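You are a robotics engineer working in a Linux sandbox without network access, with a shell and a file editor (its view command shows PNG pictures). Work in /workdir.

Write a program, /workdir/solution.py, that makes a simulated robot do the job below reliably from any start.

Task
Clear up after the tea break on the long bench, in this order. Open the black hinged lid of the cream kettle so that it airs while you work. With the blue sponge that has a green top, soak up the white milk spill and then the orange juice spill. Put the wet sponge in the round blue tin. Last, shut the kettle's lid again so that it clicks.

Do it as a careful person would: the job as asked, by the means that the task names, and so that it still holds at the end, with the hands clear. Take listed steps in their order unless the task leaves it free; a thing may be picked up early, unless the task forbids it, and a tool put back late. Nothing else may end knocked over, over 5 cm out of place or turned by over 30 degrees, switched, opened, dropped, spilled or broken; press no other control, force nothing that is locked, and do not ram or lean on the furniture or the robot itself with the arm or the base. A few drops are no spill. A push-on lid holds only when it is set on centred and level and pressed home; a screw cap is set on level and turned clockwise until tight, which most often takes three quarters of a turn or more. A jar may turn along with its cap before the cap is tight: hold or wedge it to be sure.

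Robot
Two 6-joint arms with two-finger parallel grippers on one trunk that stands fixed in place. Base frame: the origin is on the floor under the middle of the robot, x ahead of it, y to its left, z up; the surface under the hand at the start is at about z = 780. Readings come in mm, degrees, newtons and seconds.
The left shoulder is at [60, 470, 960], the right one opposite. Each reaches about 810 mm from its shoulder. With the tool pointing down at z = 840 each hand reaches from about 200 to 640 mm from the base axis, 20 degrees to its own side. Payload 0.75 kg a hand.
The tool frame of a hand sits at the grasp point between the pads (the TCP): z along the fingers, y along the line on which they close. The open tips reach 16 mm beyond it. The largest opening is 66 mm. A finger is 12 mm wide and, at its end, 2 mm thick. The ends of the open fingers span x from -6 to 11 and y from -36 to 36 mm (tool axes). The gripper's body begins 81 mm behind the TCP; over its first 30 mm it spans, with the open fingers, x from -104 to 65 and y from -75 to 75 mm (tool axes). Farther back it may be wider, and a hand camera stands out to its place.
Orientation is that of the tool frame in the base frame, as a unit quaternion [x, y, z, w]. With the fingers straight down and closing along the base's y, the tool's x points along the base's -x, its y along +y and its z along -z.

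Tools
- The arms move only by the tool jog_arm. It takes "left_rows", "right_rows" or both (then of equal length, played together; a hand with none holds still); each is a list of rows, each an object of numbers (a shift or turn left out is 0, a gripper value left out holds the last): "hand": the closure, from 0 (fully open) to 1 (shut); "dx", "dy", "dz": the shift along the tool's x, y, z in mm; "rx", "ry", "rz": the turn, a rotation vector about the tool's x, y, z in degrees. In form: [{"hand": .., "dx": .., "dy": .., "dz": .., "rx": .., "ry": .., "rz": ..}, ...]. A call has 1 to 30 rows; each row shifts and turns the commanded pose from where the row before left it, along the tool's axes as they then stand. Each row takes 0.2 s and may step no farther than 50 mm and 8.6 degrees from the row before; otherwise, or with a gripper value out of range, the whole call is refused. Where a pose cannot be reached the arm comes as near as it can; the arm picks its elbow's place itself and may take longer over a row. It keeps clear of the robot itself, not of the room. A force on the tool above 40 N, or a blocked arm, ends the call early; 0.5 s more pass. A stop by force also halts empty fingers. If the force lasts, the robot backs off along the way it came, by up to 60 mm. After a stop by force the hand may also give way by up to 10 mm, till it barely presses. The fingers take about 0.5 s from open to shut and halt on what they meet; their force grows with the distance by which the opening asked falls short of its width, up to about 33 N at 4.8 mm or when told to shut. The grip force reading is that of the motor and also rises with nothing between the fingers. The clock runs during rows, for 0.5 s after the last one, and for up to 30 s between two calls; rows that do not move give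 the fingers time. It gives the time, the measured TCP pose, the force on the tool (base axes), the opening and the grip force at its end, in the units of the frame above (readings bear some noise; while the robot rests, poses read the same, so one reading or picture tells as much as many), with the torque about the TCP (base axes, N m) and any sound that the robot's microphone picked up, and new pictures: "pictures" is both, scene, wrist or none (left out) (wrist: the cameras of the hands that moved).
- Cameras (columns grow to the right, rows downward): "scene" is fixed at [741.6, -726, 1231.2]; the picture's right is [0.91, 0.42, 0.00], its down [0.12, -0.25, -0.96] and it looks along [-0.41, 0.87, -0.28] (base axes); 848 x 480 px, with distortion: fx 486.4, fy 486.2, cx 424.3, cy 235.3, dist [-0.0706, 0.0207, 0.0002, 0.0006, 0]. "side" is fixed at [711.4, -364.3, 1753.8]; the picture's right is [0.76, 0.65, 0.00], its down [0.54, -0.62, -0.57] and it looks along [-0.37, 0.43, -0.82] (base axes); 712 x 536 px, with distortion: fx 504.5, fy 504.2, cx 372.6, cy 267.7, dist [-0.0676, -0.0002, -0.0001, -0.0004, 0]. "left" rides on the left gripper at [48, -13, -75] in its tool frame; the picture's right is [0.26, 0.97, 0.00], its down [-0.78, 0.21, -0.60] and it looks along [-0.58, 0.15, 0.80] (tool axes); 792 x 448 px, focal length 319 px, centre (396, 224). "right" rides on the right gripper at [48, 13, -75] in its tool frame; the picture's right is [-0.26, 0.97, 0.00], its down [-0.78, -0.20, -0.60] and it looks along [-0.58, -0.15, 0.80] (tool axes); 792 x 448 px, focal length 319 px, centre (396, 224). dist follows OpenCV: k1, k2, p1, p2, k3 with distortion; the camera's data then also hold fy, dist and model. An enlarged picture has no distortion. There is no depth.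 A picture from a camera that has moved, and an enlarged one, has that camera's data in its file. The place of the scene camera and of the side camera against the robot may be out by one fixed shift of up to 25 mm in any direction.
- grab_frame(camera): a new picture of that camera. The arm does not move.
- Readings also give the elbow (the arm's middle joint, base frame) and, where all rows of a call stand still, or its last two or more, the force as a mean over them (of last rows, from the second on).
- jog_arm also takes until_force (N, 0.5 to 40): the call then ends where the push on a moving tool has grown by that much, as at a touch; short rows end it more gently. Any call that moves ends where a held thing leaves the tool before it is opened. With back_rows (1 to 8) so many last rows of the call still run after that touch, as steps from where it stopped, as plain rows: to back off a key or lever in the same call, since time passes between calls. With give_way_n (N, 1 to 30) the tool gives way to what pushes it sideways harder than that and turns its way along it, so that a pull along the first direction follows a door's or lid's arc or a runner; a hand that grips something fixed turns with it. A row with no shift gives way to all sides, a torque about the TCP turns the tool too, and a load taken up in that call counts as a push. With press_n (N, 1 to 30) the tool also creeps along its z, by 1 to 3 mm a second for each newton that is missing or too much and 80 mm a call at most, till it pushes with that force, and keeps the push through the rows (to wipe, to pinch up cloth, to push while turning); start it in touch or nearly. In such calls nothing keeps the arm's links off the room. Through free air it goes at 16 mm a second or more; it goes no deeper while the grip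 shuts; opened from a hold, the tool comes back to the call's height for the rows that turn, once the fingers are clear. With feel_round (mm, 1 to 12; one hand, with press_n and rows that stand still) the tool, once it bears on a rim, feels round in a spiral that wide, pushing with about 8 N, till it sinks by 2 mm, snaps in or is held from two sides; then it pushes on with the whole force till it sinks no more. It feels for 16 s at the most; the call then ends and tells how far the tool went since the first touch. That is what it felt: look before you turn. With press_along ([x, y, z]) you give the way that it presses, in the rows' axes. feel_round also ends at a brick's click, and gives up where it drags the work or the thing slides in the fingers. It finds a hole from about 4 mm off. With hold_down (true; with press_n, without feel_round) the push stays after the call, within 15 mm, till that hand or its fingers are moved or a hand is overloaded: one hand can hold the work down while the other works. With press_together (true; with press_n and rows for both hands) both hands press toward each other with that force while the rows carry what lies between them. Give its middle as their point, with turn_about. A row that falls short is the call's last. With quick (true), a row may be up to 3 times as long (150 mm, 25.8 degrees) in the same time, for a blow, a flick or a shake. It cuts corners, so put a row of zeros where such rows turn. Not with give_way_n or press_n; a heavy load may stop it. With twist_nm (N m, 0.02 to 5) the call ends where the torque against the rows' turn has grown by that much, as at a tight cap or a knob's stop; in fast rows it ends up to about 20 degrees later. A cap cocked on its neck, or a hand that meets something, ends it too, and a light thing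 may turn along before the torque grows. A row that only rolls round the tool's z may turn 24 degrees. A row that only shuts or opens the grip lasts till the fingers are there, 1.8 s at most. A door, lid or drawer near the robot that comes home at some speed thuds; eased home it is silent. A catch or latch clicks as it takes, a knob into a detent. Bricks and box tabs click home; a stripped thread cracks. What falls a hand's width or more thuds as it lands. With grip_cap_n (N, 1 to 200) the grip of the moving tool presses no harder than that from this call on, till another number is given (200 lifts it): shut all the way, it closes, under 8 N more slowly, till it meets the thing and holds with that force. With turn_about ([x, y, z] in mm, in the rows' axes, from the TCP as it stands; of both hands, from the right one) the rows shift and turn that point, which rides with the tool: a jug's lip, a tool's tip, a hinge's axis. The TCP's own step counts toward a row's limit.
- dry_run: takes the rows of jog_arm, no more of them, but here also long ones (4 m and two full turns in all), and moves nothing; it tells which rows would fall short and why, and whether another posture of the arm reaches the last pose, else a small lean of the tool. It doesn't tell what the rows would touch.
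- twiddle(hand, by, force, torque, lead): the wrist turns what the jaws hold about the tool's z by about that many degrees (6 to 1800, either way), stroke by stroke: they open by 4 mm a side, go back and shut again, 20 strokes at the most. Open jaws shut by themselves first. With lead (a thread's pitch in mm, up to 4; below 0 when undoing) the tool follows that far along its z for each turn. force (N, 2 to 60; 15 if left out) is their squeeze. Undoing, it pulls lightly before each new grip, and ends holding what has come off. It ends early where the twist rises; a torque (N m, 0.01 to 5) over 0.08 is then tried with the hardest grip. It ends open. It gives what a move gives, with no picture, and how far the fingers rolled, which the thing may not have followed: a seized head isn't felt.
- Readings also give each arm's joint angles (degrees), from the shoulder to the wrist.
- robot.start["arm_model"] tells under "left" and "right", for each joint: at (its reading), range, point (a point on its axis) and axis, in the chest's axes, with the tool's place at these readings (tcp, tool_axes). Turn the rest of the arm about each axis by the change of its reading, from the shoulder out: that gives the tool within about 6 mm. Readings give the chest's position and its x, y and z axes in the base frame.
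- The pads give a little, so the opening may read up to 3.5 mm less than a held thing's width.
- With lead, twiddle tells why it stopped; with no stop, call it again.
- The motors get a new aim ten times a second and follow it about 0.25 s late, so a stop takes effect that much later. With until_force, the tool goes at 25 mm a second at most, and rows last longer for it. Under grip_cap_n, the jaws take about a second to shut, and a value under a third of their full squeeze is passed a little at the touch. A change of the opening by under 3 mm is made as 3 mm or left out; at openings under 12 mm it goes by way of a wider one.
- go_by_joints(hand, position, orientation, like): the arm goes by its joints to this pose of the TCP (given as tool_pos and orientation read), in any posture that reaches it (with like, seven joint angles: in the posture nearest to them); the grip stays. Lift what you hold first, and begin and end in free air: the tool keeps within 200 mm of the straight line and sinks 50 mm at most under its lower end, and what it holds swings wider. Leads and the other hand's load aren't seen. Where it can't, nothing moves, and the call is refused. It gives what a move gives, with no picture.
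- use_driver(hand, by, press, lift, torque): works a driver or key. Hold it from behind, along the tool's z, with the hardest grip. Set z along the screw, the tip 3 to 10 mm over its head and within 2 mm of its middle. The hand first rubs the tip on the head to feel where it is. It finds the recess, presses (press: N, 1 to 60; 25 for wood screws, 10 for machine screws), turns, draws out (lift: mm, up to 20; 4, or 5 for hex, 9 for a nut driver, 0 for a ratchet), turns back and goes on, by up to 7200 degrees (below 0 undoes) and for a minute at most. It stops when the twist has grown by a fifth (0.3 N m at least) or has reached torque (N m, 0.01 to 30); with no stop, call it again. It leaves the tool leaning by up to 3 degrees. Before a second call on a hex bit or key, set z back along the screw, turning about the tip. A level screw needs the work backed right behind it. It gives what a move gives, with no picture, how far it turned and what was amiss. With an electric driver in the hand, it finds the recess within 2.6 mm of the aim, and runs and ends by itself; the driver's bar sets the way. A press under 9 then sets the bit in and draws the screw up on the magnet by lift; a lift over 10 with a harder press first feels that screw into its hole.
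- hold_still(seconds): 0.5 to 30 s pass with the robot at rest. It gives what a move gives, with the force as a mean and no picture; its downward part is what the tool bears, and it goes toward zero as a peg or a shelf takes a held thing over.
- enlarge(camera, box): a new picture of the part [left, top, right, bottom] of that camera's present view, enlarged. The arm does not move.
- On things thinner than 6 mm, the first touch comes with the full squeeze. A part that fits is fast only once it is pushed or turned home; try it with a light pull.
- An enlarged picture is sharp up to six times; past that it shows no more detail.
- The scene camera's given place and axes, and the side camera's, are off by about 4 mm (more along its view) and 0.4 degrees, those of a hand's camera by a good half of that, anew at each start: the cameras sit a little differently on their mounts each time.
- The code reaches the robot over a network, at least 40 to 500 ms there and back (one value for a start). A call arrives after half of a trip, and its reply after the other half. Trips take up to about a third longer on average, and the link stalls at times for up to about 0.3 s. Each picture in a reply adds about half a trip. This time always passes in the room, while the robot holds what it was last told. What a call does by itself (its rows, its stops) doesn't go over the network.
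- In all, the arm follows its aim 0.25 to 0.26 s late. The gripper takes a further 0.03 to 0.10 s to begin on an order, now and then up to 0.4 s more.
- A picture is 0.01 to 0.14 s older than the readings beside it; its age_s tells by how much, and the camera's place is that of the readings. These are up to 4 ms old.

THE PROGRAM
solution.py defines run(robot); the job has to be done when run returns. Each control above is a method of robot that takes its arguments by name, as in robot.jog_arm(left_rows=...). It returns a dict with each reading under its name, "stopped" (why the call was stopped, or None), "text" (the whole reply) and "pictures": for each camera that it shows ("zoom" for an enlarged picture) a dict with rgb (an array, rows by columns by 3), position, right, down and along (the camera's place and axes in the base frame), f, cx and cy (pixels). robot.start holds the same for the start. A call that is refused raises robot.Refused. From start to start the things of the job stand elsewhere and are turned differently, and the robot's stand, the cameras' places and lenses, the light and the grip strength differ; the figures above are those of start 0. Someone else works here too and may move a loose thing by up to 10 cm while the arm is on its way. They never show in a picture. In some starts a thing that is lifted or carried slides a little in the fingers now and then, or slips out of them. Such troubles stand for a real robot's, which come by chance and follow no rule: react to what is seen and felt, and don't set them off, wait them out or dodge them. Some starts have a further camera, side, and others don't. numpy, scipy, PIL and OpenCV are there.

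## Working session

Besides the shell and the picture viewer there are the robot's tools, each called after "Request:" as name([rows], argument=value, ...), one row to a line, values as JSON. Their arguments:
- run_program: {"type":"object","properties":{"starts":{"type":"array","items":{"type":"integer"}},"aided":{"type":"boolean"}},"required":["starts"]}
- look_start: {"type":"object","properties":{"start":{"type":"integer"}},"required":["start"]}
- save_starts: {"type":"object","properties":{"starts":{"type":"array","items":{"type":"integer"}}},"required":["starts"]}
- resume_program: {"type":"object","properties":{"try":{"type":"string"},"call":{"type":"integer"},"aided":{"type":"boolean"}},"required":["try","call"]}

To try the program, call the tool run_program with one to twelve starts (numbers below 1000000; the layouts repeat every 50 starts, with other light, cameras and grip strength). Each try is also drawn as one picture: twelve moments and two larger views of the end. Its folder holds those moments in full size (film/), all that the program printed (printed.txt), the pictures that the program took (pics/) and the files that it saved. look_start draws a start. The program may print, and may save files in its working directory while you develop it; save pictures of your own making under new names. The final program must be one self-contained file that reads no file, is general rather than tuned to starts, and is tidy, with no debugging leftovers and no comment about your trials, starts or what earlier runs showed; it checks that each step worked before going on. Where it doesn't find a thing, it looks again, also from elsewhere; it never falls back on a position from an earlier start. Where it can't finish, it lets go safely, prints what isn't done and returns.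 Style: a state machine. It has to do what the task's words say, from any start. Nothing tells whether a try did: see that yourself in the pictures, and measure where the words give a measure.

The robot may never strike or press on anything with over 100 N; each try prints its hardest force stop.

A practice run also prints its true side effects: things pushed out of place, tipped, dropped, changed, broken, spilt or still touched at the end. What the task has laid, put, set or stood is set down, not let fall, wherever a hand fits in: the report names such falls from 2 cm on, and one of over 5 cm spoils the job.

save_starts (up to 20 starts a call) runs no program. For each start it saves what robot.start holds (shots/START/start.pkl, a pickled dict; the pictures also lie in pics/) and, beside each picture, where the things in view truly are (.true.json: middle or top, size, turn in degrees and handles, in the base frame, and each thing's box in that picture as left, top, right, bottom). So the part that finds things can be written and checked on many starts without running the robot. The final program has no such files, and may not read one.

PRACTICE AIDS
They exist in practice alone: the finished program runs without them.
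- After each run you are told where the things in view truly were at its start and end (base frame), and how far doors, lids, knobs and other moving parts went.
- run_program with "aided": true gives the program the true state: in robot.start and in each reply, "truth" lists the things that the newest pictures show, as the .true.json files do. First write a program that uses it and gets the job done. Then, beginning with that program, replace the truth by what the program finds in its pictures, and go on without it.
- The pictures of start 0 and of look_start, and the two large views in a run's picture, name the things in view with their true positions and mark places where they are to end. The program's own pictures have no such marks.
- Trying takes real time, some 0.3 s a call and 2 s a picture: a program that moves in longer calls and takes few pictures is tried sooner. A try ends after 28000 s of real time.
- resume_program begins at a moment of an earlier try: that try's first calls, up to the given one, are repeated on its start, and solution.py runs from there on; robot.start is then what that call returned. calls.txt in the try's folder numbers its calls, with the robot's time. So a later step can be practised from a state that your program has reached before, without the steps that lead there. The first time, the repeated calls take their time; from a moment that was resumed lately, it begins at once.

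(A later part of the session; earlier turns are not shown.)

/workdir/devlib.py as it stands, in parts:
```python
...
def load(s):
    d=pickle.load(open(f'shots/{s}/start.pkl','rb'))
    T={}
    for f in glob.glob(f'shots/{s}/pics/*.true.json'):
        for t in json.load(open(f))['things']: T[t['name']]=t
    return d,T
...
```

```bash
cd /workdir && cat exp/base.py exp/kin.py exp/vis.py
```

```text
import numpy as np, pickle, time, os, cv2
from scipy.spatial.transform import Rotation as Rot
np.set_printoptions(precision=1, suppress=True, linewidth=200)
def rv(v): return Rot.from_rotvec(v, degrees=True).as_matrix()
def tovec(R): return Rot.from_matrix(R).as_rotvec(degrees=True)
DOWN=np.diag([-1.,1,-1])
def orient(yaw, pitch=0, roll=0):
    "pitch>0: fingers point toward heading yaw, camera below; "
    return rv([0,0,yaw])@rv([0,-pitch,0])@DOWN@rv([roll,0,0])
class Dev:
    def __init__(s, robot):
        s.r=robot; s.last=robot.start; s.log=[('start',{},robot.start)]
        s.cmd={h:s.pose(h) for h in('left','right')}
    def pose(s,h): return np.array(s.last[h+'_tool_pos'],float), Rot.from_quat(s.last[h+'_orientation']).as_matrix()
    def call(s,name,**k):
        o=getattr(s.r,name)(**k)
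        s.log.append((name,k,o))
        if 'clock' in o and ('left_tool_pos' in o or 'right_tool_pos' in o): s.last={**s.last,**o}
        return o
    def rows(s,h,poses,step=30,turn=6,hand=None):
        p,R=s.cmd[h]; rows=[]
        for p1,R1 in poses:
            p1=np.array(p1,float)
            w=tovec(R.T@R1); n=int(max(1,np.ceil(np.linalg.norm(p1-p)/step),np.ceil(np.linalg.norm(w)/turn)))
            d=(p1-p)/n
            for i in range(n):
                l=R.T@d
                row=dict(dx=l[0],dy=l[1],dz=l[2],rx=w[0]/n,ry=w[1]/n,rz=w[2]/n)
                row={k:float(v) for k,v in row.items()}
                if hand is not None: row['hand']=hand
                rows.append(row); R=R@rv(w/n)
            p=p1
        s.cmd[h]=(p,R)
        return rows
    def go(s,h,poses,tag='',step=30,turn=6,hand=None,still=0,pictures=None,**k):
        rows=s.rows(h,poses,step,turn,hand)+[{} if hand is None else {'hand':hand}]*still
        rows=[r or {'dx':0.0} for r in rows]
        for i in range(0,len(rows),30):
            kk=dict(k)
            if pictures and i+30>=len(rows): kk['pictures']=pictures
            o=s.call('jog_arm',**{h+'_rows':rows[i:i+30]},**kk)
            if o['stopped']: break
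        s.report(h,tag,o); return o
    def report(s,h,tag,o):
        p,R=s.pose(h); c,C=s.cmd[h]
        extra=[l for l in o['text'].split('\n') if "joints allow" not in l and not l.startswith(('left_','right_','chest','clock'))]
        print(f"[{len(s.log)-1}] {tag} t={s.last['clock']} p={p} err={p-c} rot={tovec(R@C.T)} F={np.array(s.last[h+'_force'])} gap={s.last[h+'_finger_gap']} g={s.last[h+'_gripper_force']} q={np.array(s.last[h+'_joint angles'])} stop={o['stopped']} {extra}")
    def truth(s,name):
        for n,k,o in s.log[::-1]:
            tr=o.get('truth')
            if isinstance(tr,dict): tr=tr.get('things',tr)
            for t in tr or []:
                if t['name']==name: return t
    def save(s): pickle.dump(s.log,open('log.pkl','wb'))
def _patch():
    old=Dev.call
    def call(s,name,**k):
        o=old(s,name,**k)
        if 'commanded pose is now the measured' in o.get('text',''):
            for h in ('left','right'):
                if h+'_rows' in k: s.cmd[h]=s.pose(h)
        return o
    Dev.call=call
_patch()
def Rz(a): c,s=np.cos(np.radians(a)),np.sin(np.radians(a)); return np.array([[c,-s,0],[s,c,0],[0,0,1.]])
def Ry(a): c,s=np.cos(np.radians(a)),np.sin(np.radians(a)); return np.array([[c,0,s],[0,1.,0],[-s,0,c]])
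SH={'left':np.array([60,470,960.]),'right':np.array([60,-470,960.])}
def canon(h,q7):
    q=np.array(q7,float)[[0,1,3,4,5,6]]
    return q*np.array([-1,1,1,-1,1,-1]) if h=='left' else q
def fk(h,q):
    A=Rz(q[0])@Ry(q[1]); e=SH[h]+A@[60,0,300]; B=A@Ry(q[2]); w=e+B@[0,0,300]; R=B@Rz(q[3])@Ry(q[4])@Rz(q[5])
    return w+R[:,2]*199.7,R
def ik(h,p,R,near):
    w=p-199.7*R[:,2]-SH[h]; a=np.degrees(np.arctan2(w[1],w[0])); r=np.hypot(*w[:2]); d=np.linalg.norm(w); l1=np.hypot(60,300); l2=300
    if d>l1+l2: return None
    off=np.degrees(np.arctan2(60,300))
    q2=np.degrees(np.arctan2(r,w[2])-np.arccos((l1*l1+d*d-l2*l2)/(2*l1*d)))-off
    q3=180-np.degrees(np.arccos((l1*l1+l2*l2-d*d)/(2*l1*l2)))+off
    M=(Rz(a)@Ry(q2+q3)).T@R
    q5=np.degrees(np.arccos(np.clip(M[2,2],-1,1))); q4=np.degrees(np.arctan2(M[1,2],M[0,2])); q6=np.degrees(np.arctan2(M[2,1],-M[2,0]))
    return np.array([a,q2,q3,q4,q5,q6])
from scipy.ndimage import map_coordinates, gaussian_filter
from scipy.optimize import least_squares
CAM_AT=np.array([47.75,12.7,-75.3]); CAM_AX=np.array([[-0.256,0.9666,0],[-0.7756,-0.2054,-0.5969],[-0.577,-0.1528,0.8023]])
F=319.4; C0=np.array([395.5,223.5])
def _bp(u,v,z):
    r=np.array([(u-C0[0])/F,(v-C0[1])/F,1])@CAM_AX; return CAM_AT+r*(z-CAM_AT[2])/r[2]
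EDGES=[(_bp(288.5,178.1,16),_bp(245,200,2)),(_bp(291.5,178.6,16),_bp(302.6,201.2,16)),(_bp(303,204.8,16),_bp(291,263.3,-6)),
       (_bp(503,123,16),_bp(560,126.7,-4)),(_bp(499.4,125,16),_bp(500.8,154,16)),(_bp(501.9,157.8,16),_bp(533,215,-10))]
FINGER_PX=[np.array([(291,177),(303.5,203),(254,447),(0,447),(0,300),(80,283)]),np.array([(499,123),(501,156),(660,447),(791,447),(791,135)])]
class HandCam:
    def __init__(s,side):
        s.m=np.array([1,1 if side=='right' else -1,1.]); s.side=side
        s.ax=CAM_AX*s.m*np.array([[s.m[1]],[1],[1]]); s.at0=CAM_AT*s.m; s.at=s.at0.copy(); s.G=[]
    def px(s,P,at=None):
        q=(P-(s.at if at is None else at))@s.ax.T
        return C0+F*q[...,:2]/np.maximum(q[...,2:],1.0)
    def ray(s,uv):
        uv=np.asarray(uv,float); return np.concatenate([(uv-C0)/F,np.ones(uv.shape[:-1]+(1,))],-1)@s.ax
    def learn(s,rgb):
        L=np.log(rgb.astype(np.float32)+12)
        gx,gy=[gaussian_filter(L,(1,1,0),order=o) for o in ((0,1,0),(1,0,0))]
        if not s.G: s.G=[0]*len(EDGES)
        for i,(a,b) in enumerate(EDGES):
            t=s.px(b*s.m)-s.px(a*s.m); t/=np.linalg.norm(t)
            s.G[i]=s.G[i]+np.sqrt(np.linalg.norm(gy*t[0]-gx*t[1],axis=-1))
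        at=s.at0
        for span,step in((8,.8),(1,.125)):
            g=np.arange(-span,span+.01,step); cand=at+np.stack(np.meshgrid(g,g,g),-1).reshape(-1,3); sc=0
            for G,(a,b) in zip(s.G,EDGES):
                uv=s.px(np.linspace(a,b,14)*s.m,cand[:,None])
                sc=sc+map_coordinates(G,[uv[...,1],uv[...,0]],order=1 if step>.5 else 3).mean(1)
            at=cand[np.argmax(sc)]
        s.at=at
    def fingers(s,shape,margin=5):
        m=np.zeros(shape[:2],np.uint8)
        for poly,tip in zip(FINGER_PX,(EDGES[1][0],EDGES[4][0])):
            p=poly.astype(float)
            if s.side=='left': p[:,0]=791-p[:,0]
            p+=s.px(tip*s.m)-s.px(tip*s.m,s.at0)
            cv2.fillPoly(m,[np.int32(np.round(p))],1)
        return cv2.dilate(m,np.ones((2*margin+1,)*2,np.uint8))>0
def rrect(L,W,r,n=5):
    P=[]
    for k,(sx,sy) in enumerate(((1,1),(-1,1),(-1,-1),(1,-1))):
        a=np.radians(90*k+np.linspace(0,90,n)); P.append(np.stack([sx*(L/2-r)+r*np.cos(a),sy*(W/2-r)+r*np.sin(a)],1))
    return np.vstack(P)
def hull_dist(model,pts):
    H=model[cv2.convexHull(model.astype(np.float32),returnPoints=False)[:,0]]
    e=np.roll(H,-1,0)-H; n=np.stack([e[:,1],-e[:,0]],1); n/=np.linalg.norm(n,axis=1,keepdims=True)+1e-9
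    n*=np.sign(((H-H.mean(0))*n).sum(1))[:,None]
    return (pts@n.T-(H*n).sum(1)).max(1)
def green_edge(rgb,hide):
    f=gaussian_filter(rgb.astype(np.float32),(.8,.8,0)); g=f[...,1]-.5*(f[...,0]+f[...,2])
    m=((f[...,1]>1.25*f[...,0])&(f[...,1]>1.15*f[...,2])&(g>12)).astype(np.uint8)
    m=cv2.morphologyEx(m,cv2.MORPH_OPEN,np.ones((3,3)))
    cs,_=cv2.findContours(m,cv2.RETR_EXTERNAL,cv2.CHAIN_APPROX_NONE)
    c=max(cs,key=cv2.contourArea)[:,0].astype(float)
    t=np.roll(c,-4,0)-np.roll(c,4,0); n=np.stack([t[:,1],-t[:,0]],1); n/=np.linalg.norm(n,axis=1,keepdims=True)+1e-9
    n*=np.sign(((c-c.mean(0))*n).sum())
    ds=np.arange(-4,4.01,.25); q=c[:,None]+ds[:,None]*n[:,None]
    prof=map_coordinates(g,[q[...,1],q[...,0]],order=1,mode='nearest')
    a,b=prof[:,:3].mean(1,keepdims=True),prof[:,-3:].mean(1,keepdims=True)
    e=c+n*(np.clip((prof-b)/np.maximum(a-b,1),0,1).mean(1)*8.25-4.125)[:,None]
    H,W=g.shape; ok=(c[:,0]>4)&(c[:,1]>4)&(c[:,0]<W-5)&(c[:,1]<H-5)&~hide[c[:,1].astype(int),c[:,0].astype(int)]
    return e[ok],c
SP=[94.5,64.3,8,32,7]
def sponge_model(L,W,r,H,g):
    o=rrect(L,W,r); i=rrect(L-2,W-2,r-1)
    return np.vstack([np.c_[i,np.full(len(o),H)],np.c_[o,np.full(len(o),H-1.5)],np.c_[o,np.full(len(o),H-g)]])
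def fit_sponge(cam,rgb,p,R,dims=SP,x0=None):
    e,c=green_edge(rgb,cam.fingers(rgb.shape))
    d=cam.ray(c)@R.T; o=p+R@cam.at; w=(o+d*((812-o[2])/d[:,2:]))[:,:2]
    (cx,cy),(a,b),ang=cv2.minAreaRect(w.astype(np.float32))
    M=sponge_model(*dims)
    def place(x): 
        return ((M@rv([0,0,x[2]]).T+[x[0],x[1],780]-p-[0,0,x[5]])@(rv([x[3],x[4],0])@R))
    def res(x): return np.r_[hull_dist(cam.px(place(x)),e)*np.sqrt(60/len(e))/0.6,x[3]/4,x[4]/4,x[5]/8]
    best=min((least_squares(res,[cx,cy,ang+k,0,0,0],loss='soft_l1',x_scale=1.0,diff_step=None) for k in(0,90)),key=lambda r:r.cost)
    x=best.x; E=rv([x[3],x[4],0])
    return dict(centre=np.array([x[0],x[1],812-x[5]]),yaw=x[2],E=E,tilt=x[3:5],dz=x[5],rms=np.sqrt(np.mean(hull_dist(cam.px(place(x)),e)**2)),e=e,uv=cam.px(place(x)),cost=best.cost)
```

```bash
cd /workdir && cat exp/e7.py; cat dat.py kd.py sv.py gm.py pr.sh
```

```text
def run(robot):
    d=Dev(robot); h='right'
    out=[]
    def st(tag):
        k=d.truth('kettle'); out.append(f"{tag}: {d.truth('kettle lid')['now']}/{np.array(k['centre'])-k0}/y{k['yaw']+90:.0f}/t{k['tilt']}/g{d.last['right_finger_gap']:.0f}"+(' '+d.log[-1][2].get('heard',''))+(' STOP' if d.last['stopped'] else ''))
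        return d.truth('kettle lid')['now']
    d.report=lambda *a: None
    try:
        k0=np.array(d.truth('kettle')['centre'])
        for th,d1 in((22,10),):
            K=np.array(d.truth('kettle lid')['centre'],float); K[2]=976
            R=rv([-th,0,0])@rv([0,-8,0])@DOWN; t=R[:,2]
            s,c=np.sin(np.radians(th)),np.cos(np.radians(th))
            gap=32*c-2.6-(2*d1+32*s)*.42
            lat=1.3+d1*.42+gap/2
            tip=K+[0,37,0]+t*d1-np.array([0,-c,s])*lat
            p=tip-R@[3.8,0,16]
            d.go(h,[(p-60*t+[0,0,30],R)],'above',turn=8,hand=1)
            d.go(h,[(p-30*t,R)],'above',pictures='wrist')
            e=d.pose(h)[0]-d.cmd[h][0]
            d.go(h,[(p-e,R)],'down',step=10,pictures='wrist'); st('in')
            d.go(h,[d.cmd[h]],'spread',hand=1-(gap+9)/66,pictures='wrist'); st('spread')
            Fu=K+[0,69,0]
            for a in (5,10,15,20,25):
                Q=rv([-a,0,0])
                d.go(h,[(Fu+Q@(p-Fu)-e,Q@R)],'roll',turn=2.5)
                if st(f'r{a}')>4: break
            d.call('grab_frame',camera=h)
            d.go(h,[d.cmd[h]],'shut',hand=1,still=1); st('shut')
            d.go(h,[(p-60*t,R)],'out',pictures='wrist'); st('out')
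        print(' | '.join(out).replace('. ',' ').replace('.]',']').replace('  ',' '))
    finally: d.save()
import pickle, glob, numpy as np
from scipy.spatial.transform import Rotation as Rot
def things(o):
    tr=o.get('truth')
    if isinstance(tr,dict): tr=tr.get('things',tr)
    return {t['name']:t for t in tr or []}
def views(run,sides=('left','right')):
    "hand pictures of a Dev log: dict(i, side, rgb, p, R, gap, q, T)"
    log=pickle.load(open(f'{run}/log.pkl','rb')); last={}; T={}; out=[]
    for i,(n,k,o) in enumerate(log):
        last.update({a:b for a,b in o.items() if a.startswith(('left_','right_'))}); T={**T,**things(o)}
        for s in sides:
            if s in o.get('pictures',{}):
                out.append(dict(i=i,side=s,rgb=o['pictures'][s]['rgb'],p=np.array(last[s+'_tool_pos']),R=Rot.from_quat(last[s+'_orientation']).as_matrix(),gap=last[s+'_finger_gap'],q=last[s+'_joint angles'],T=T,pic=o['pictures'][s],run=run))
    return out
from lib import *
from dat import *
from mont import montage
np.set_printoptions(precision=1,suppress=True,linewidth=200)
_c={}
def mk(v,V):
    key=(v['run'],v['side'])
    if key not in _c:
        _c[key]=Camera(v['side']); _c[key].calibrate([a for a in V if a['side']==v['side']][0]['rgb'])
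    return View(_c[key],v['rgb'],v['p'],v['R'],v['gap'])
def ktruth(T):
    k=T['kettle']; h=k['yaw']+180; c=np.array(k['centre'],float)+turn(z=h)@[28,0,0]
    return [c[0],c[1],780,h,0,0,T['kettle lid']['now']]
def draw(f,rgb,zoom=1,crop=None):
    im=(255*(rgb[...,::-1]/255)**.6).astype(np.uint8); im=cv2.resize(im,None,fx=zoom,fy=zoom,interpolation=cv2.INTER_CUBIC)
    pts,mv,n,t,found,w=f.edges(3); uv=t-found[:,None]*n
    for a,b,c in zip(uv,found,w):
        cv2.circle(im,np.int32((a+.5)*zoom*16-8),12,(0,255,0) if abs(b)<1.3 and c>.5 else (0,0,255),-1,cv2.LINE_AA,4)
    return im
rng=np.random.default_rng(0)
def best(w,x,n=14,sp=.01):
    fs=[]
    for k in range(n):
        y=np.array(x,float)
        if k: y[:6]+=rng.normal(size=6)*[4,4,3,3,2.5,2.5]
        fs.append(Fit(w,Kettle,y).refine((30,20,12,8,5,3)))
    f=max(fs,key=lambda f:f.match); return f.refine((8,5,3,3),sp)
def tip(f):
    w=f.view; return (w.position+w.axes(f.error)@[3.8,0,16]-f.origin)@turn(z=f.heading)
from kd import *
from devlib import load
def sview(s,side):
    d,T=load(s); rgb=d['pictures'][side]['rgb']; cam=Camera(side); cam.calibrate(rgb)
    return View(cam,rgb,np.array(d[side+'_tool_pos']),Rot.from_quat(d[side+'_orientation']).as_matrix(),66),rgb,T
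import sys, cv2, numpy as np
from mont import montage
run=sys.argv[1]; cols=int(sys.argv[2]); w=int(sys.argv[3])
ims=[(255*(cv2.imread(f'{run}/pics/{n}.png')/255)**0.7).astype(np.uint8) for n in sys.argv[4:]]
montage(ims,'v/a.png',cols,w,sys.argv[4:])
#!/bin/bash
sed -e 's/ \[".* joints allow.*//' -e 's/stop=None//' -e 's/q=\[[^]]*\]//' -e "s/'name': //; s/'corners'/c/; s/\.0,/,/g; s/\.0\]/]/g; s/  */ /g" $1/printed.txt | cut -c1-${2:-220}
```

```bash
cd /workdir && cat devlib.py mont.py summ.py && python summ.py | head -60; ls shots/0 shots/0/pics; python - <<'E'
import json
print(json.dumps(json.load(open('/workdir/shots/0/pics/000_right.true.json')))[:3000])
E
```

```text
import pickle, json, glob, os, numpy as np, cv2
def load(s):
    d=pickle.load(open(f'shots/{s}/start.pkl','rb'))
    T={}
    for f in glob.glob(f'shots/{s}/pics/*.true.json'):
        for t in json.load(open(f))['things']: T[t['name']]=t
    return d,T
def proj(c,P):
    P=np.asarray(P,float)-c['position']
    x=P@np.array(c['right']); y=P@np.array(c['down']); z=P@np.array(c['along'])
    z=np.where(z>1,z,np.nan)
    x=x/z;y=y/z
    if 'dist' in c:
        k1,k2,p1,p2,k3=c['dist']; r2=x*x+y*y
        r2=np.where(r2<2.0,r2,np.nan)
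        g=1+k1*r2+k2*r2*r2+k3*r2**3
        x,y=x*g+2*p1*x*y+p2*(r2+2*x*x), y*g+p1*(r2+2*y*y)+2*p2*x*y
    return np.stack([c['f']*x+c['cx'],c.get('fy',c['f'])*y+c['cy']],-1)
def ortho(c,z,x0=0,x1=900,y0=-600,y1=600,res=2,grid=True):
    X,Y=np.meshgrid(np.arange(x1,x0,-res),np.arange(y1,y0,-res),indexing='ij')
    uv=np.nan_to_num(proj(c,np.stack([X,Y,np.full_like(X,z)],-1)),nan=-10).astype(np.float32)
    im=cv2.remap(np.ascontiguousarray(c['rgb'][...,::-1]),uv[...,0],uv[...,1],cv2.INTER_LINEAR)
    if grid:
        for x in range(int(np.ceil(x0/100))*100,int(x1),100):
            r=int((x1-x)/res); im[min(r,len(im)-1),::4]=(0,255,0); cv2.putText(im,str(x),(2,r),0,0.4,(0,255,255))
        for y in range(int(np.ceil(y0/100))*100,int(y1),100):
            r=int((y1-y)/res); im[::4,min(r,im.shape[1]-1)]=(0,255,0); cv2.putText(im,str(y),(r,30),0,0.4,(0,255,255))
    return im
import sys, cv2, numpy as np
def montage(files, out, cols=3, w=640, labels=None):
    ims=[]
    for i,f in enumerate(files):
        im=cv2.imread(f) if isinstance(f,str) else f
        h=int(im.shape[0]*w/im.shape[1]); im=cv2.resize(im,(w,h),interpolation=cv2.INTER_AREA)
        lab=labels[i] if labels else (f[-28:] if isinstance(f,str) else str(i))
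        cv2.putText(im,lab,(4,16),0,0.5,(0,0,0),3); cv2.putText(im,lab,(4,16),0,0.5,(0,255,255),1)
        ims.append(im)
    H=max(i.shape[0] for i in ims)
    ims=[np.pad(i,((0,H-i.shape[0]),(0,0),(0,0))) for i in ims]
    while len(ims)%cols: ims.append(np.zeros_like(ims[0]))
    cv2.imwrite(out,np.vstack([np.hstack(ims[i:i+cols]) for i in range(0,len(ims),cols)]))
if __name__=='__main__':
    montage(sys.argv[4:],sys.argv[1],int(sys.argv[2]),int(sys.argv[3]))
import pickle, json, glob, os, numpy as np
for s in sorted(int(os.path.basename(p)) for p in glob.glob('shots/*')):
    d=pickle.load(open(f'shots/{s}/start.pkl','rb'))
    T={}
    for f in glob.glob(f'shots/{s}/pics/*.true.json'):
        for t in json.load(open(f))['things']: T[t['name']]=t
    k=T['kettle']; l=T['kettle lid']; sp=T['sponge']; ti=T['biscuit tin']
    c=np.array(sp['corners']); 
    e1=c[1]-c[0]; e2=c[3]-c[0]
    print(s, 'K',l['centre'],k['yaw'],k['size'],l['shut_open'][1],'| S',sp['centre'],round(np.degrees(np.arctan2(e2[1],e2[0]))),round(np.hypot(*e1[:2])),round(np.hypot(*e2[:2])),sp['top_z'],'| T',ti['centre'],ti['size'], [n for n in T if n not in('kettle','kettle lid','sponge','biscuit tin','kettle switch')], 'side' in d['pictures'])
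0 K [380.0, -254.0, 979.0] -90.0 [219.0, 156.0, 196.0] 82.0 | S [327.0, 237.0, 796.0] 99 60 89 812.0 | T [645.0, -167.0, 822.0] [196.0, 196.0, 85.0] ['old television'] True
1 K [330.0, -254.0, 979.0] -90.0 [219.0, 156.0, 196.0] 82.0 | S [310.0, 282.0, 796.0] 132 59 89 812.0 | T [577.0, -79.0, 822.0] [196.0, 196.0, 85.0] ['old television', 'yellow pot'] True
2 K [381.0, -303.0, 979.0] -90.0 [219.0, 156.0, 196.0] 82.0 | S [293.0, 196.0, 796.0] 116 89 60 812.0 | T [615.0, -114.0, 822.0] [196.0, 196.0, 85.0] ['old television'] True
3 K [331.0, -303.0, 979.0] -90.0 [219.0, 156.0, 196.0] 82.0 | S [288.0, 104.0, 796.0] 89 60 90 812.0 | T [590.0, -89.0, 822.0] [196.0, 196.0, 85.0] ['old television', 'yellow pot'] True
4 K [380.0, -304.0, 979.0] -90.0 [219.0, 156.0, 196.0] 82.0 | S [359.0, 265.0, 796.0] 108 90 60 812.0 | T [649.0, -141.0, 822.0] [196.0, 196.0, 85.0] ['old television'] True
5 K [330.0, -154.0, 979.0] -90.0 [219.0, 156.0, 196.0] 82.0 | S [301.0, 214.0, 796.0] 91 60 89 812.0 | T [575.0, -58.0, 822.0] [196.0, 196.0, 85.0] ['yellow pot'] True
6 K [330.0, -304.0, 979.0] -90.0 [219.0, 156.0, 196.0] 82.0 | S [308.0, 161.0, 796.0] 96 59 89 812.0 | T [563.0, -264.0, 822.0] [196.0, 196.0, 85.0] ['old television', 'yellow pot'] True
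7 K [331.0, -153.0, 979.0] -90.0 [219.0, 156.0, 196.0] 82.0 | S [246.0, 297.0, 796.0] 96 60 90 812.0 | T [575.0, -21.0, 822.0] [196.0, 196.0, 85.0] ['yellow pot'] True
8 K [330.0, -304.0, 979.0] -90.0 [219.0, 156.0, 196.0] 82.0 | S [320.0, 245.0, 796.0] 165 60 90 812.0 | T [573.0, -204.0, 822.0] [196.0, 196.0, 85.0] ['old television', 'yellow pot'] True
9 K [331.0, -153.0, 979.0] -90.0 [219.0, 156.0, 196.0] 82.0 | S [322.0, 333.0, 796.0] 123 61 90 812.0 | T [583.0, -22.0, 822.0] [196.0, 196.0, 85.0] ['yellow pot'] True
10 K [331.0, -303.0, 979.0] -90.0 [219.0, 156.0, 196.0] 82.0 | S [300.0, 70.0, 796.0] 150 90 60 812.0 | T [597.0, -167.0, 822.0] [196.0, 196.0, 85.0] ['old television', 'yellow pot'] True
11 K [330.0, -304.0, 979.0] -90.0 [219.0, 156.0, 196.0] 82.0 | S [295.0, 264.0, 796.0] 109 90 60 812.0 | T [582.0, -288.0, 822.0] [196.0, 196.0, 85.0] ['old television', 'yellow pot'] True
12 K [330.0, -254.0, 979.0] -90.0 [219.0, 156.0, 196.0] 82.0 | S [315.0, 270.0, 796.0] 138 59 89 812.0 | T [543.0, -211.0, 822.0] [196.0, 196.0, 85.0] ['old television', 'yellow pot'] True
13 K [331.0, -253.0, 979.0] -90.0 [219.0, 156.0, 196.0] 82.0 | S [320.0, 240.0, 796.0] 114 89 60 812.0 | T [571.0, -159.0, 822.0] [196.0, 196.0, 85.0] ['old television', 'yellow pot'] True
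14 K [381.0, -403.0, 979.0] -90.0 [219.0, 156.0, 196.0] 82.0 | S [294.0, 160.0, 796.0] 166 60 90 812.0 | T [636.0, -227.0, 822.0] [196.0, 196.0, 85.0] ['old television'] True
15 K [330.0, -254.0, 979.0] -90.0 [219.0, 156.0, 196.0] 82.0 | S [263.0, 290.0, 796.0] 119 90 60 812.0 | T [588.0, -98.0, 822.0] [196.0, 196.0, 85.0] ['old television', 'yellow pot'] True
16 K [331.0, -153.0, 979.0] -90.0 [219.0, 156.0, 196.0] 82.0 | S [290.0, 189.0, 796.0] 91 60 90 812.0 | T [593.0, 17.0, 822.0] [196.0, 196.0, 85.0] ['yellow pot'] True
17 K [331.0, -303.0, 979.0] -90.0 [219.0, 156.0, 196.0] 82.0 | S [268.0, 233.0, 796.0] 102 59 90 812.0 | T [585.0, -298.0, 822.0] [196.0, 196.0, 85.0] ['old television', 'yellow pot'] True
18 K [330.0, -254.0, 979.0] -90.0 [219.0, 156.0, 196.0] 82.0 | S [256.0, 211.0, 796.0] 170 60 89 812.0 | T [570.0, -163.0, 822.0] [196.0, 196.0, 85.0] ['old television', 'yellow pot'] True
19 K [330.0, -254.0, 979.0] -90.0 [219.0, 156.0, 196.0] 82.0 | S [326.0, 228.0, 796.0] 101 60 90 812.0 | T [587.0, -96.0, 822.0] [196.0, 196.0, 85.0] ['old television', 'yellow pot'] True
20 K [380.0, -204.0, 979.0] -90.0 [219.0, 156.0, 196.0] 82.0 | S [305.0, 221.0, 796.0] 150 90 60 812.0 | T [636.0, -104.0, 822.0] [196.0, 196.0, 85.0] [] True
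21 K [380.0, -204.0, 979.0] -90.0 [219.0, 156.0, 196.0] 82.0 | S [355.0, 256.0, 796.0] 172 60 90 812.0 | T [622.0, -26.0, 822.0] [196.0, 196.0, 85.0] [] True
22 K [380.0, -204.0, 979.0] -90.0 [219.0, 156.0, 196.0] 82.0 | S [296.0, 339.0, 796.0] 132 89 59 812.0 | T [606.0, -103.0, 822.0] [196.0, 196.0, 85.0] ['yellow pot'] True
23 K [330.0, -154.0, 979.0] -90.0 [219.0, 156.0, 196.0] 82.0 | S [270.0, 195.0, 796.0] 129 89 60 812.0 | T [595.0, -111.0, 822.0] [196.0, 196.0, 85.0] ['yellow pot'] True
24 K [380.0, -204.0, 979.0] -90.0 [219.0, 156.0, 196.0] 82.0 | S [296.0, 162.0, 796.0] 162 89 60 812.0 | T [617.0, -155.0, 822.0] [196.0, 196.0, 85.0] [] True
25 K [330.0, -304.0, 979.0] -90.0 [219.0, 156.0, 196.0] 82.0 | S [255.0, 31.0, 796.0] 102 90 59 812.0 | T [572.0, -179.0, 822.0] [196.0, 196.0, 85.0] ['old television', 'yellow pot'] True
26 K [381.0, -203.0, 979.0] -90.0 [219.0, 156.0, 196.0] 82.0 | S [339.0, 179.0, 796.0] 132 59 89 812.0 | T [613.0, -152.0, 822.0] [196.0, 196.0, 85.0] ['yellow pot'] True
27 K [380.0, -304.0, 979.0] -90.0 [219.0, 156.0, 196.0] 82.0 | S [304.0, 251.0, 796.0] 160 60 90 812.0 | T [605.0, -241.0, 822.0] [196.0, 196.0, 85.0] ['old television', 'yellow pot'] True
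28 K [430.0, -254.0, 979.0] -90.0 [219.0, 156.0, 196.0] 82.0 | S [337.0, 177.0, 796.0] 160 89 59 812.0 | T [681.0, -94.0, 822.0] [196.0, 196.0, 85.0] [] True
29 K [330.0, -154.0, 979.0] -90.0 [219.0, 156.0, 196.0] 82.0 | S [247.0, 181.0, 796.0] 167 59 89 812.0 | T [596.0, -54.0, 822.0] [196.0, 196.0, 85.0] ['yellow pot'] True
30 K [431.0, -353.0, 979.0] -90.0 [219.0, 156.0, 196.0] 82.0 | S [342.0, 218.0, 796.0] 170 60 89 812.0 | T [682.0, -306.0, 822.0] [196.0, 196.0, 85.0] ['old television', 'yellow pot'] True
31 K [330.0, -254.0, 979.0] -90.0 [219.0, 156.0, 196.0] 82.0 | S [310.0, 88.0, 796.0] 159 60 90 812.0 | T [584.0, -235.0, 822.0] [196.0, 196.0, 85.0] ['old television', 'yellow pot'] True
32 K [380.0, -204.0, 979.0] -90.0 [219.0, 156.0, 196.0] 82.0 | S [300.0, 341.0, 796.0] 101 90 60 812.0 | T [580.0, -14.0, 822.0] [196.0, 196.0, 85.0] [] True
33 K [381.0, -303.0, 979.0] -90.0 [219.0, 156.0, 196.0] 82.0 | S [320.0, 106.0, 796.0] 97 89 59 812.0 | T [645.0, -217.0, 822.0] [196.0, 196.0, 85.0] ['old television', 'yellow pot'] True
34 K [331.0, -253.0, 979.0] -90.0 [219.0, 156.0, 196.0] 82.0 | S [353.0, 244.0, 796.0] 89 89 60 812.0 | T [546.0, -136.0, 822.0] [196.0, 196.0, 85.0] ['old television', 'yellow pot'] True
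35 K [330.0, -254.0, 979.0] -90.0 [219.0, 156.0, 196.0] 82.0 | S [277.0, 323.0, 796.0] 166 90 60 812.0 | T [583.0, -135.0, 822.0] [196.0, 196.0, 85.0] ['old television', 'yellow pot'] True
36 K [330.0, -254.0, 979.0] -90.0 [219.0, 156.0, 196.0] 82.0 | S [389.0, 244.0, 796.0] 96 59 90 812.0 | T [544.0, -79.0, 822.0] [196.0, 196.0, 85.0] ['old television', 'yellow pot'] True
37 K [330.0, -254.0, 979.0] -90.0 [219.0, 156.0, 196.0] 82.0 | S [359.0, 278.0, 796.0] 100 89 60 812.0 | T [530.0, -92.0, 822.0] [196.0, 196.0, 85.0] ['old television', 'yellow pot'] True
38 K [381.0, -303.0, 979.0] -90.0 [219.0, 156.0, 196.0] 82.0 | S [303.0, 165.0, 796.0] 146 60 90 812.0 | T [642.0, -280.0, 822.0] [196.0, 196.0, 85.0] ['old television', 'yellow pot'] True
39 K [331.0, -253.0, 979.0] -90.0 [219.0, 156.0, 196.0] 82.0 | S [322.0, 241.0, 796.0] 163 90 61 812.0 | T [584.0, -158.0, 822.0] [196.0, 196.0, 85.0] ['old television', 'yellow pot'] True
shots/0:
pics
start.pkl

shots/0/pics:
000_left.json
000_left.png
000_left.true.json
000_right.json
000_right.png
000_right.true.json
000_scene.json
000_scene.png
000_scene.true.json
000_side.json
000_side.png
000_side.true.json
{"time_s": 0.0, "things": [{"name": "kettle lid", "centre": [380.0, -254.0, 979.0], "handles": [[380.0, -237.0, 1002.0]], "moves": "turns", "axis": [1.0, 0.0, 0.0], "pivot": [380.0, -312.0, 979.0], "now": -0.0, "shut_open": [0.0, 82.0], "box": [297, 118, 410, 226]}, {"name": "sponge", "centre": [327.0, 237.0, 796.0], "corners": [[305.0, 188.0, 783.0], [364.0, 197.0, 783.0], [350.0, 286.0, 809.0], [291.0, 276.0, 783.0]], "top_z": 812.0}, {"name": "biscuit tin", "centre": [645.0, -167.0, 822.0], "size": [196.0, 196.0, 85.0], "yaw": -141.0, "tilt": 0, "foot_top_z": [780.0, 865.0], "box": [409, 189, 528, 301]}, {"name": "kettle",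 "centre": [380.0, -282.0, 878.0], "size": [219.0, 156.0, 196.0], "yaw": -90.0, "tilt": 0, "foot_top_z": [780.0, 976.0], "handles": [[380.0, -375.0, 893.0]], "box": [254, 58, 436, 203]}, {"name": "kettle switch", "centre": [283.0, -306.0, 802.0], "handles": [[279.0, -308.0, 806.0]], "moves": "turns", "axis": [0.5, -0.87, 0.0], "pivot": [317.0, -286.0, 802.0], "now": -0.0, "shut_open": [0.0, 14.0], "box": [286, 50, 324, 86]}, {"name": "old television", "centre": [673.0, 640.0, 1272.0], "size": [560.0, 235.0, 485.0], "yaw": -90.0, "tilt": 0, "foot_top_z": [1030.0, 1515.0]}]}
```

View /workdir/start0/pics/000_side.png

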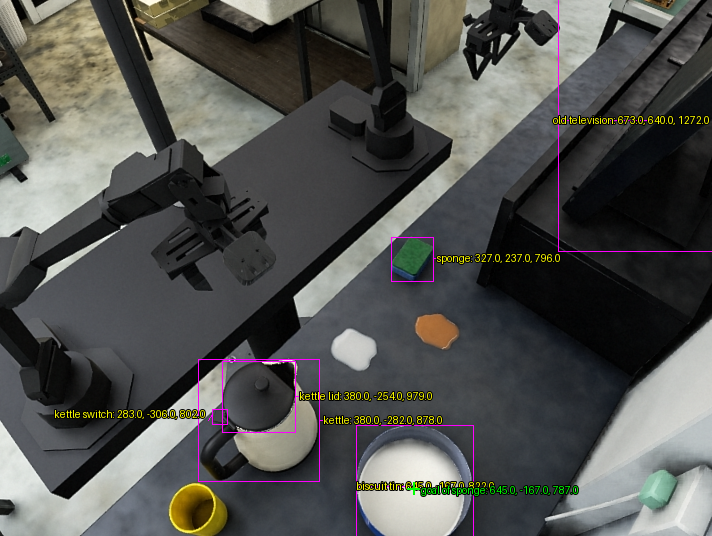

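```bash
cd /workdir && ls exp runs && cat exp/e4.py | head -70; cat lagdat.py | head -40
```

```text
exp:
base.py
e1.py
e2.py
e3.py
e4.py
e5.py
e6.py
e7.py
kin.py
vis.py

runs:
003_start0
004_start0
005_start0
006_start0
006_start14
006_start5
007_start1
007_start10
007_start11
007_start2
007_start28
007_start3
007_start32
007_start4
007_start6
007_start7
007_start8
007_start9
008_start7
009_start2
009_start4
009_start6
009_start8
010_start10
010_start2
010_start4
010_start6
010_start8
def settle(d,h,p,R,tol=1.5,n=3,tag='settle'):
    for i in range(n):
        pm,Rm=d.pose(h); e=p-pm; w=tovec(R@Rm.T)
        if np.linalg.norm(e)<tol and np.linalg.norm(w)<1.5: break
        c,C=d.cmd[h]; d.go(h,[(c+e,rv(w)@C)],tag)
def run(robot):
    d=Dev(robot); h='right'
    def st():
        k=d.truth('kettle'); print('     lid',d.truth('kettle lid')['now'],'kettle',k['centre'],k['yaw'],k['tilt'])
    try:
        L=d.truth('kettle lid'); K=np.array(L['handles'][0]); H=np.array(L['pivot'])
        def arc(a,pitch,r=K-H,back=8):
            R=orient(-90,-pitch); return H+rv([a,0,0])@r-R[:,2]*back,R
        p,R=arc(0,10)
        d.go(h,[(p+[0,0,100],orient(-45,-5)),(p+[0,0,45],R)],'above',pictures='wrist')
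        d.go(h,[(p+[0,0,5],R)],'down',step=15); settle(d,h,p,R)
        d.call('grab_frame',camera=h)
        off=d.cmd[h][0]-d.pose(h)[0]
        d.go(h,[d.cmd[h]],'grip',hand=1,still=2,pictures='wrist'); st()
        for a in (3,6,9,12,16,22,30,40):
            d.go(h,[arc(a,10+a*.7)],f'a={a}',step=3,turn=2); st()
        d.go(h,[d.cmd[h]],'release',hand=0,still=3,pictures='wrist'); st()
        d.call('hold_still',seconds=2); st()
        d.go(h,[d.cmd[h]],'grip',hand=1,still=2); st()
        for a in (55,70,78,84,90):
            d.go(h,[arc(a,10+a*.7)],f'a={a}',step=5,turn=3); st()
        d.go(h,[arc(83,10+83*.7)],f'a=83',step=5,turn=3,pictures='both'); st()
        d.go(h,[d.cmd[h]],'release',hand=0,still=3,pictures='wrist'); st()
        d.go(h,[arc(83,68,back=60)],'back',pictures='both'); st()
        d.go(h,[(K+[-80,-20,200],orient(0))],'home',pictures='both'); st()
        d.call('grab_frame',camera='side')
        d.go(h,[arc(83,68,back=70)],'back'); st()
        d.go(h,[arc(83,68)],'in',step=12); st()
        d.go(h,[d.cmd[h]],'grip',hand=1,still=2); st()
        d.go(h,[arc(a,10+a*.7) for a in range(78,19,-4)],'close',step=8,turn=4); st()
        for a in (12,6,2,-2,-5,-8,-11,-14,-18):
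            o=d.go(h,[arc(a,10+max(a,0)*.7)],f'a={a}',step=3,turn=2); st()
        d.go(h,[arc(0,10)],'ease'); st()
        d.go(h,[d.cmd[h]],'release',hand=0,still=3); st()
        d.go(h,[arc(0,10,back=60)],'back',pictures='wrist'); st()
    finally: d.save()
from lib0 import *
import glob
def series(run,h):
    log=pickle.load(open(f'{run}/log.pkl','rb'))
    o=log[0][2]
    if h+'_tool_pos' not in o: return []
    P=lambda o:(np.array(o[h+'_tool_pos'],float),Rot.from_quat(o[h+'_orientation']).as_matrix())
    p,R=P(o); qm=ik(h,p,R,0); out=[]
    for i,(n,k,o) in enumerate(log[1:],1):
        if n=='go_by_joints': break
        if n!='jog_arm' or h+'_rows' not in k: continue
        path=[ik(h,p,R,0)]
        for r in k[h+'_rows']:
            p=p+R@[r.get(a,0) for a in('dx','dy','dz')]; R=R@rv([r.get(a,0) for a in('rx','ry','rz')]); path.append(ik(h,p,R,0))
        if 'now the measured' in o['text']: p,R=P(o); qm=ik(h,p,R,0); continue
        if o['stopped'] or any(a is None for a in path): break
        q=ik(h,*P(o),0); out.append(dict(i=i,path=np.array(path),q0=qm,q=q,gap=o[h+'_finger_gap'])); qm=q
    return out
if __name__=='__main__':
    np.set_printoptions(precision=2,suppress=True,linewidth=200)
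    for run,h,n in (('runs/003_start0','right',22),('runs/004_start0','left',14),('runs/010_start6','right',3),('runs/010_start8','right',3),('runs/007_start9','right',3),('runs/007_start11','right',3)):
        print(run)
        for s in series(run,h)[:n]: print('%3d'%s['i'],'q',s['q'].round(0)[:3],'dcmd',(s['path'][-1]-s['path'][0]).round(1),'moved',(s['q']-s['q0']).round(1),'cmd-q',s['path'][-1]-s['q'])
```

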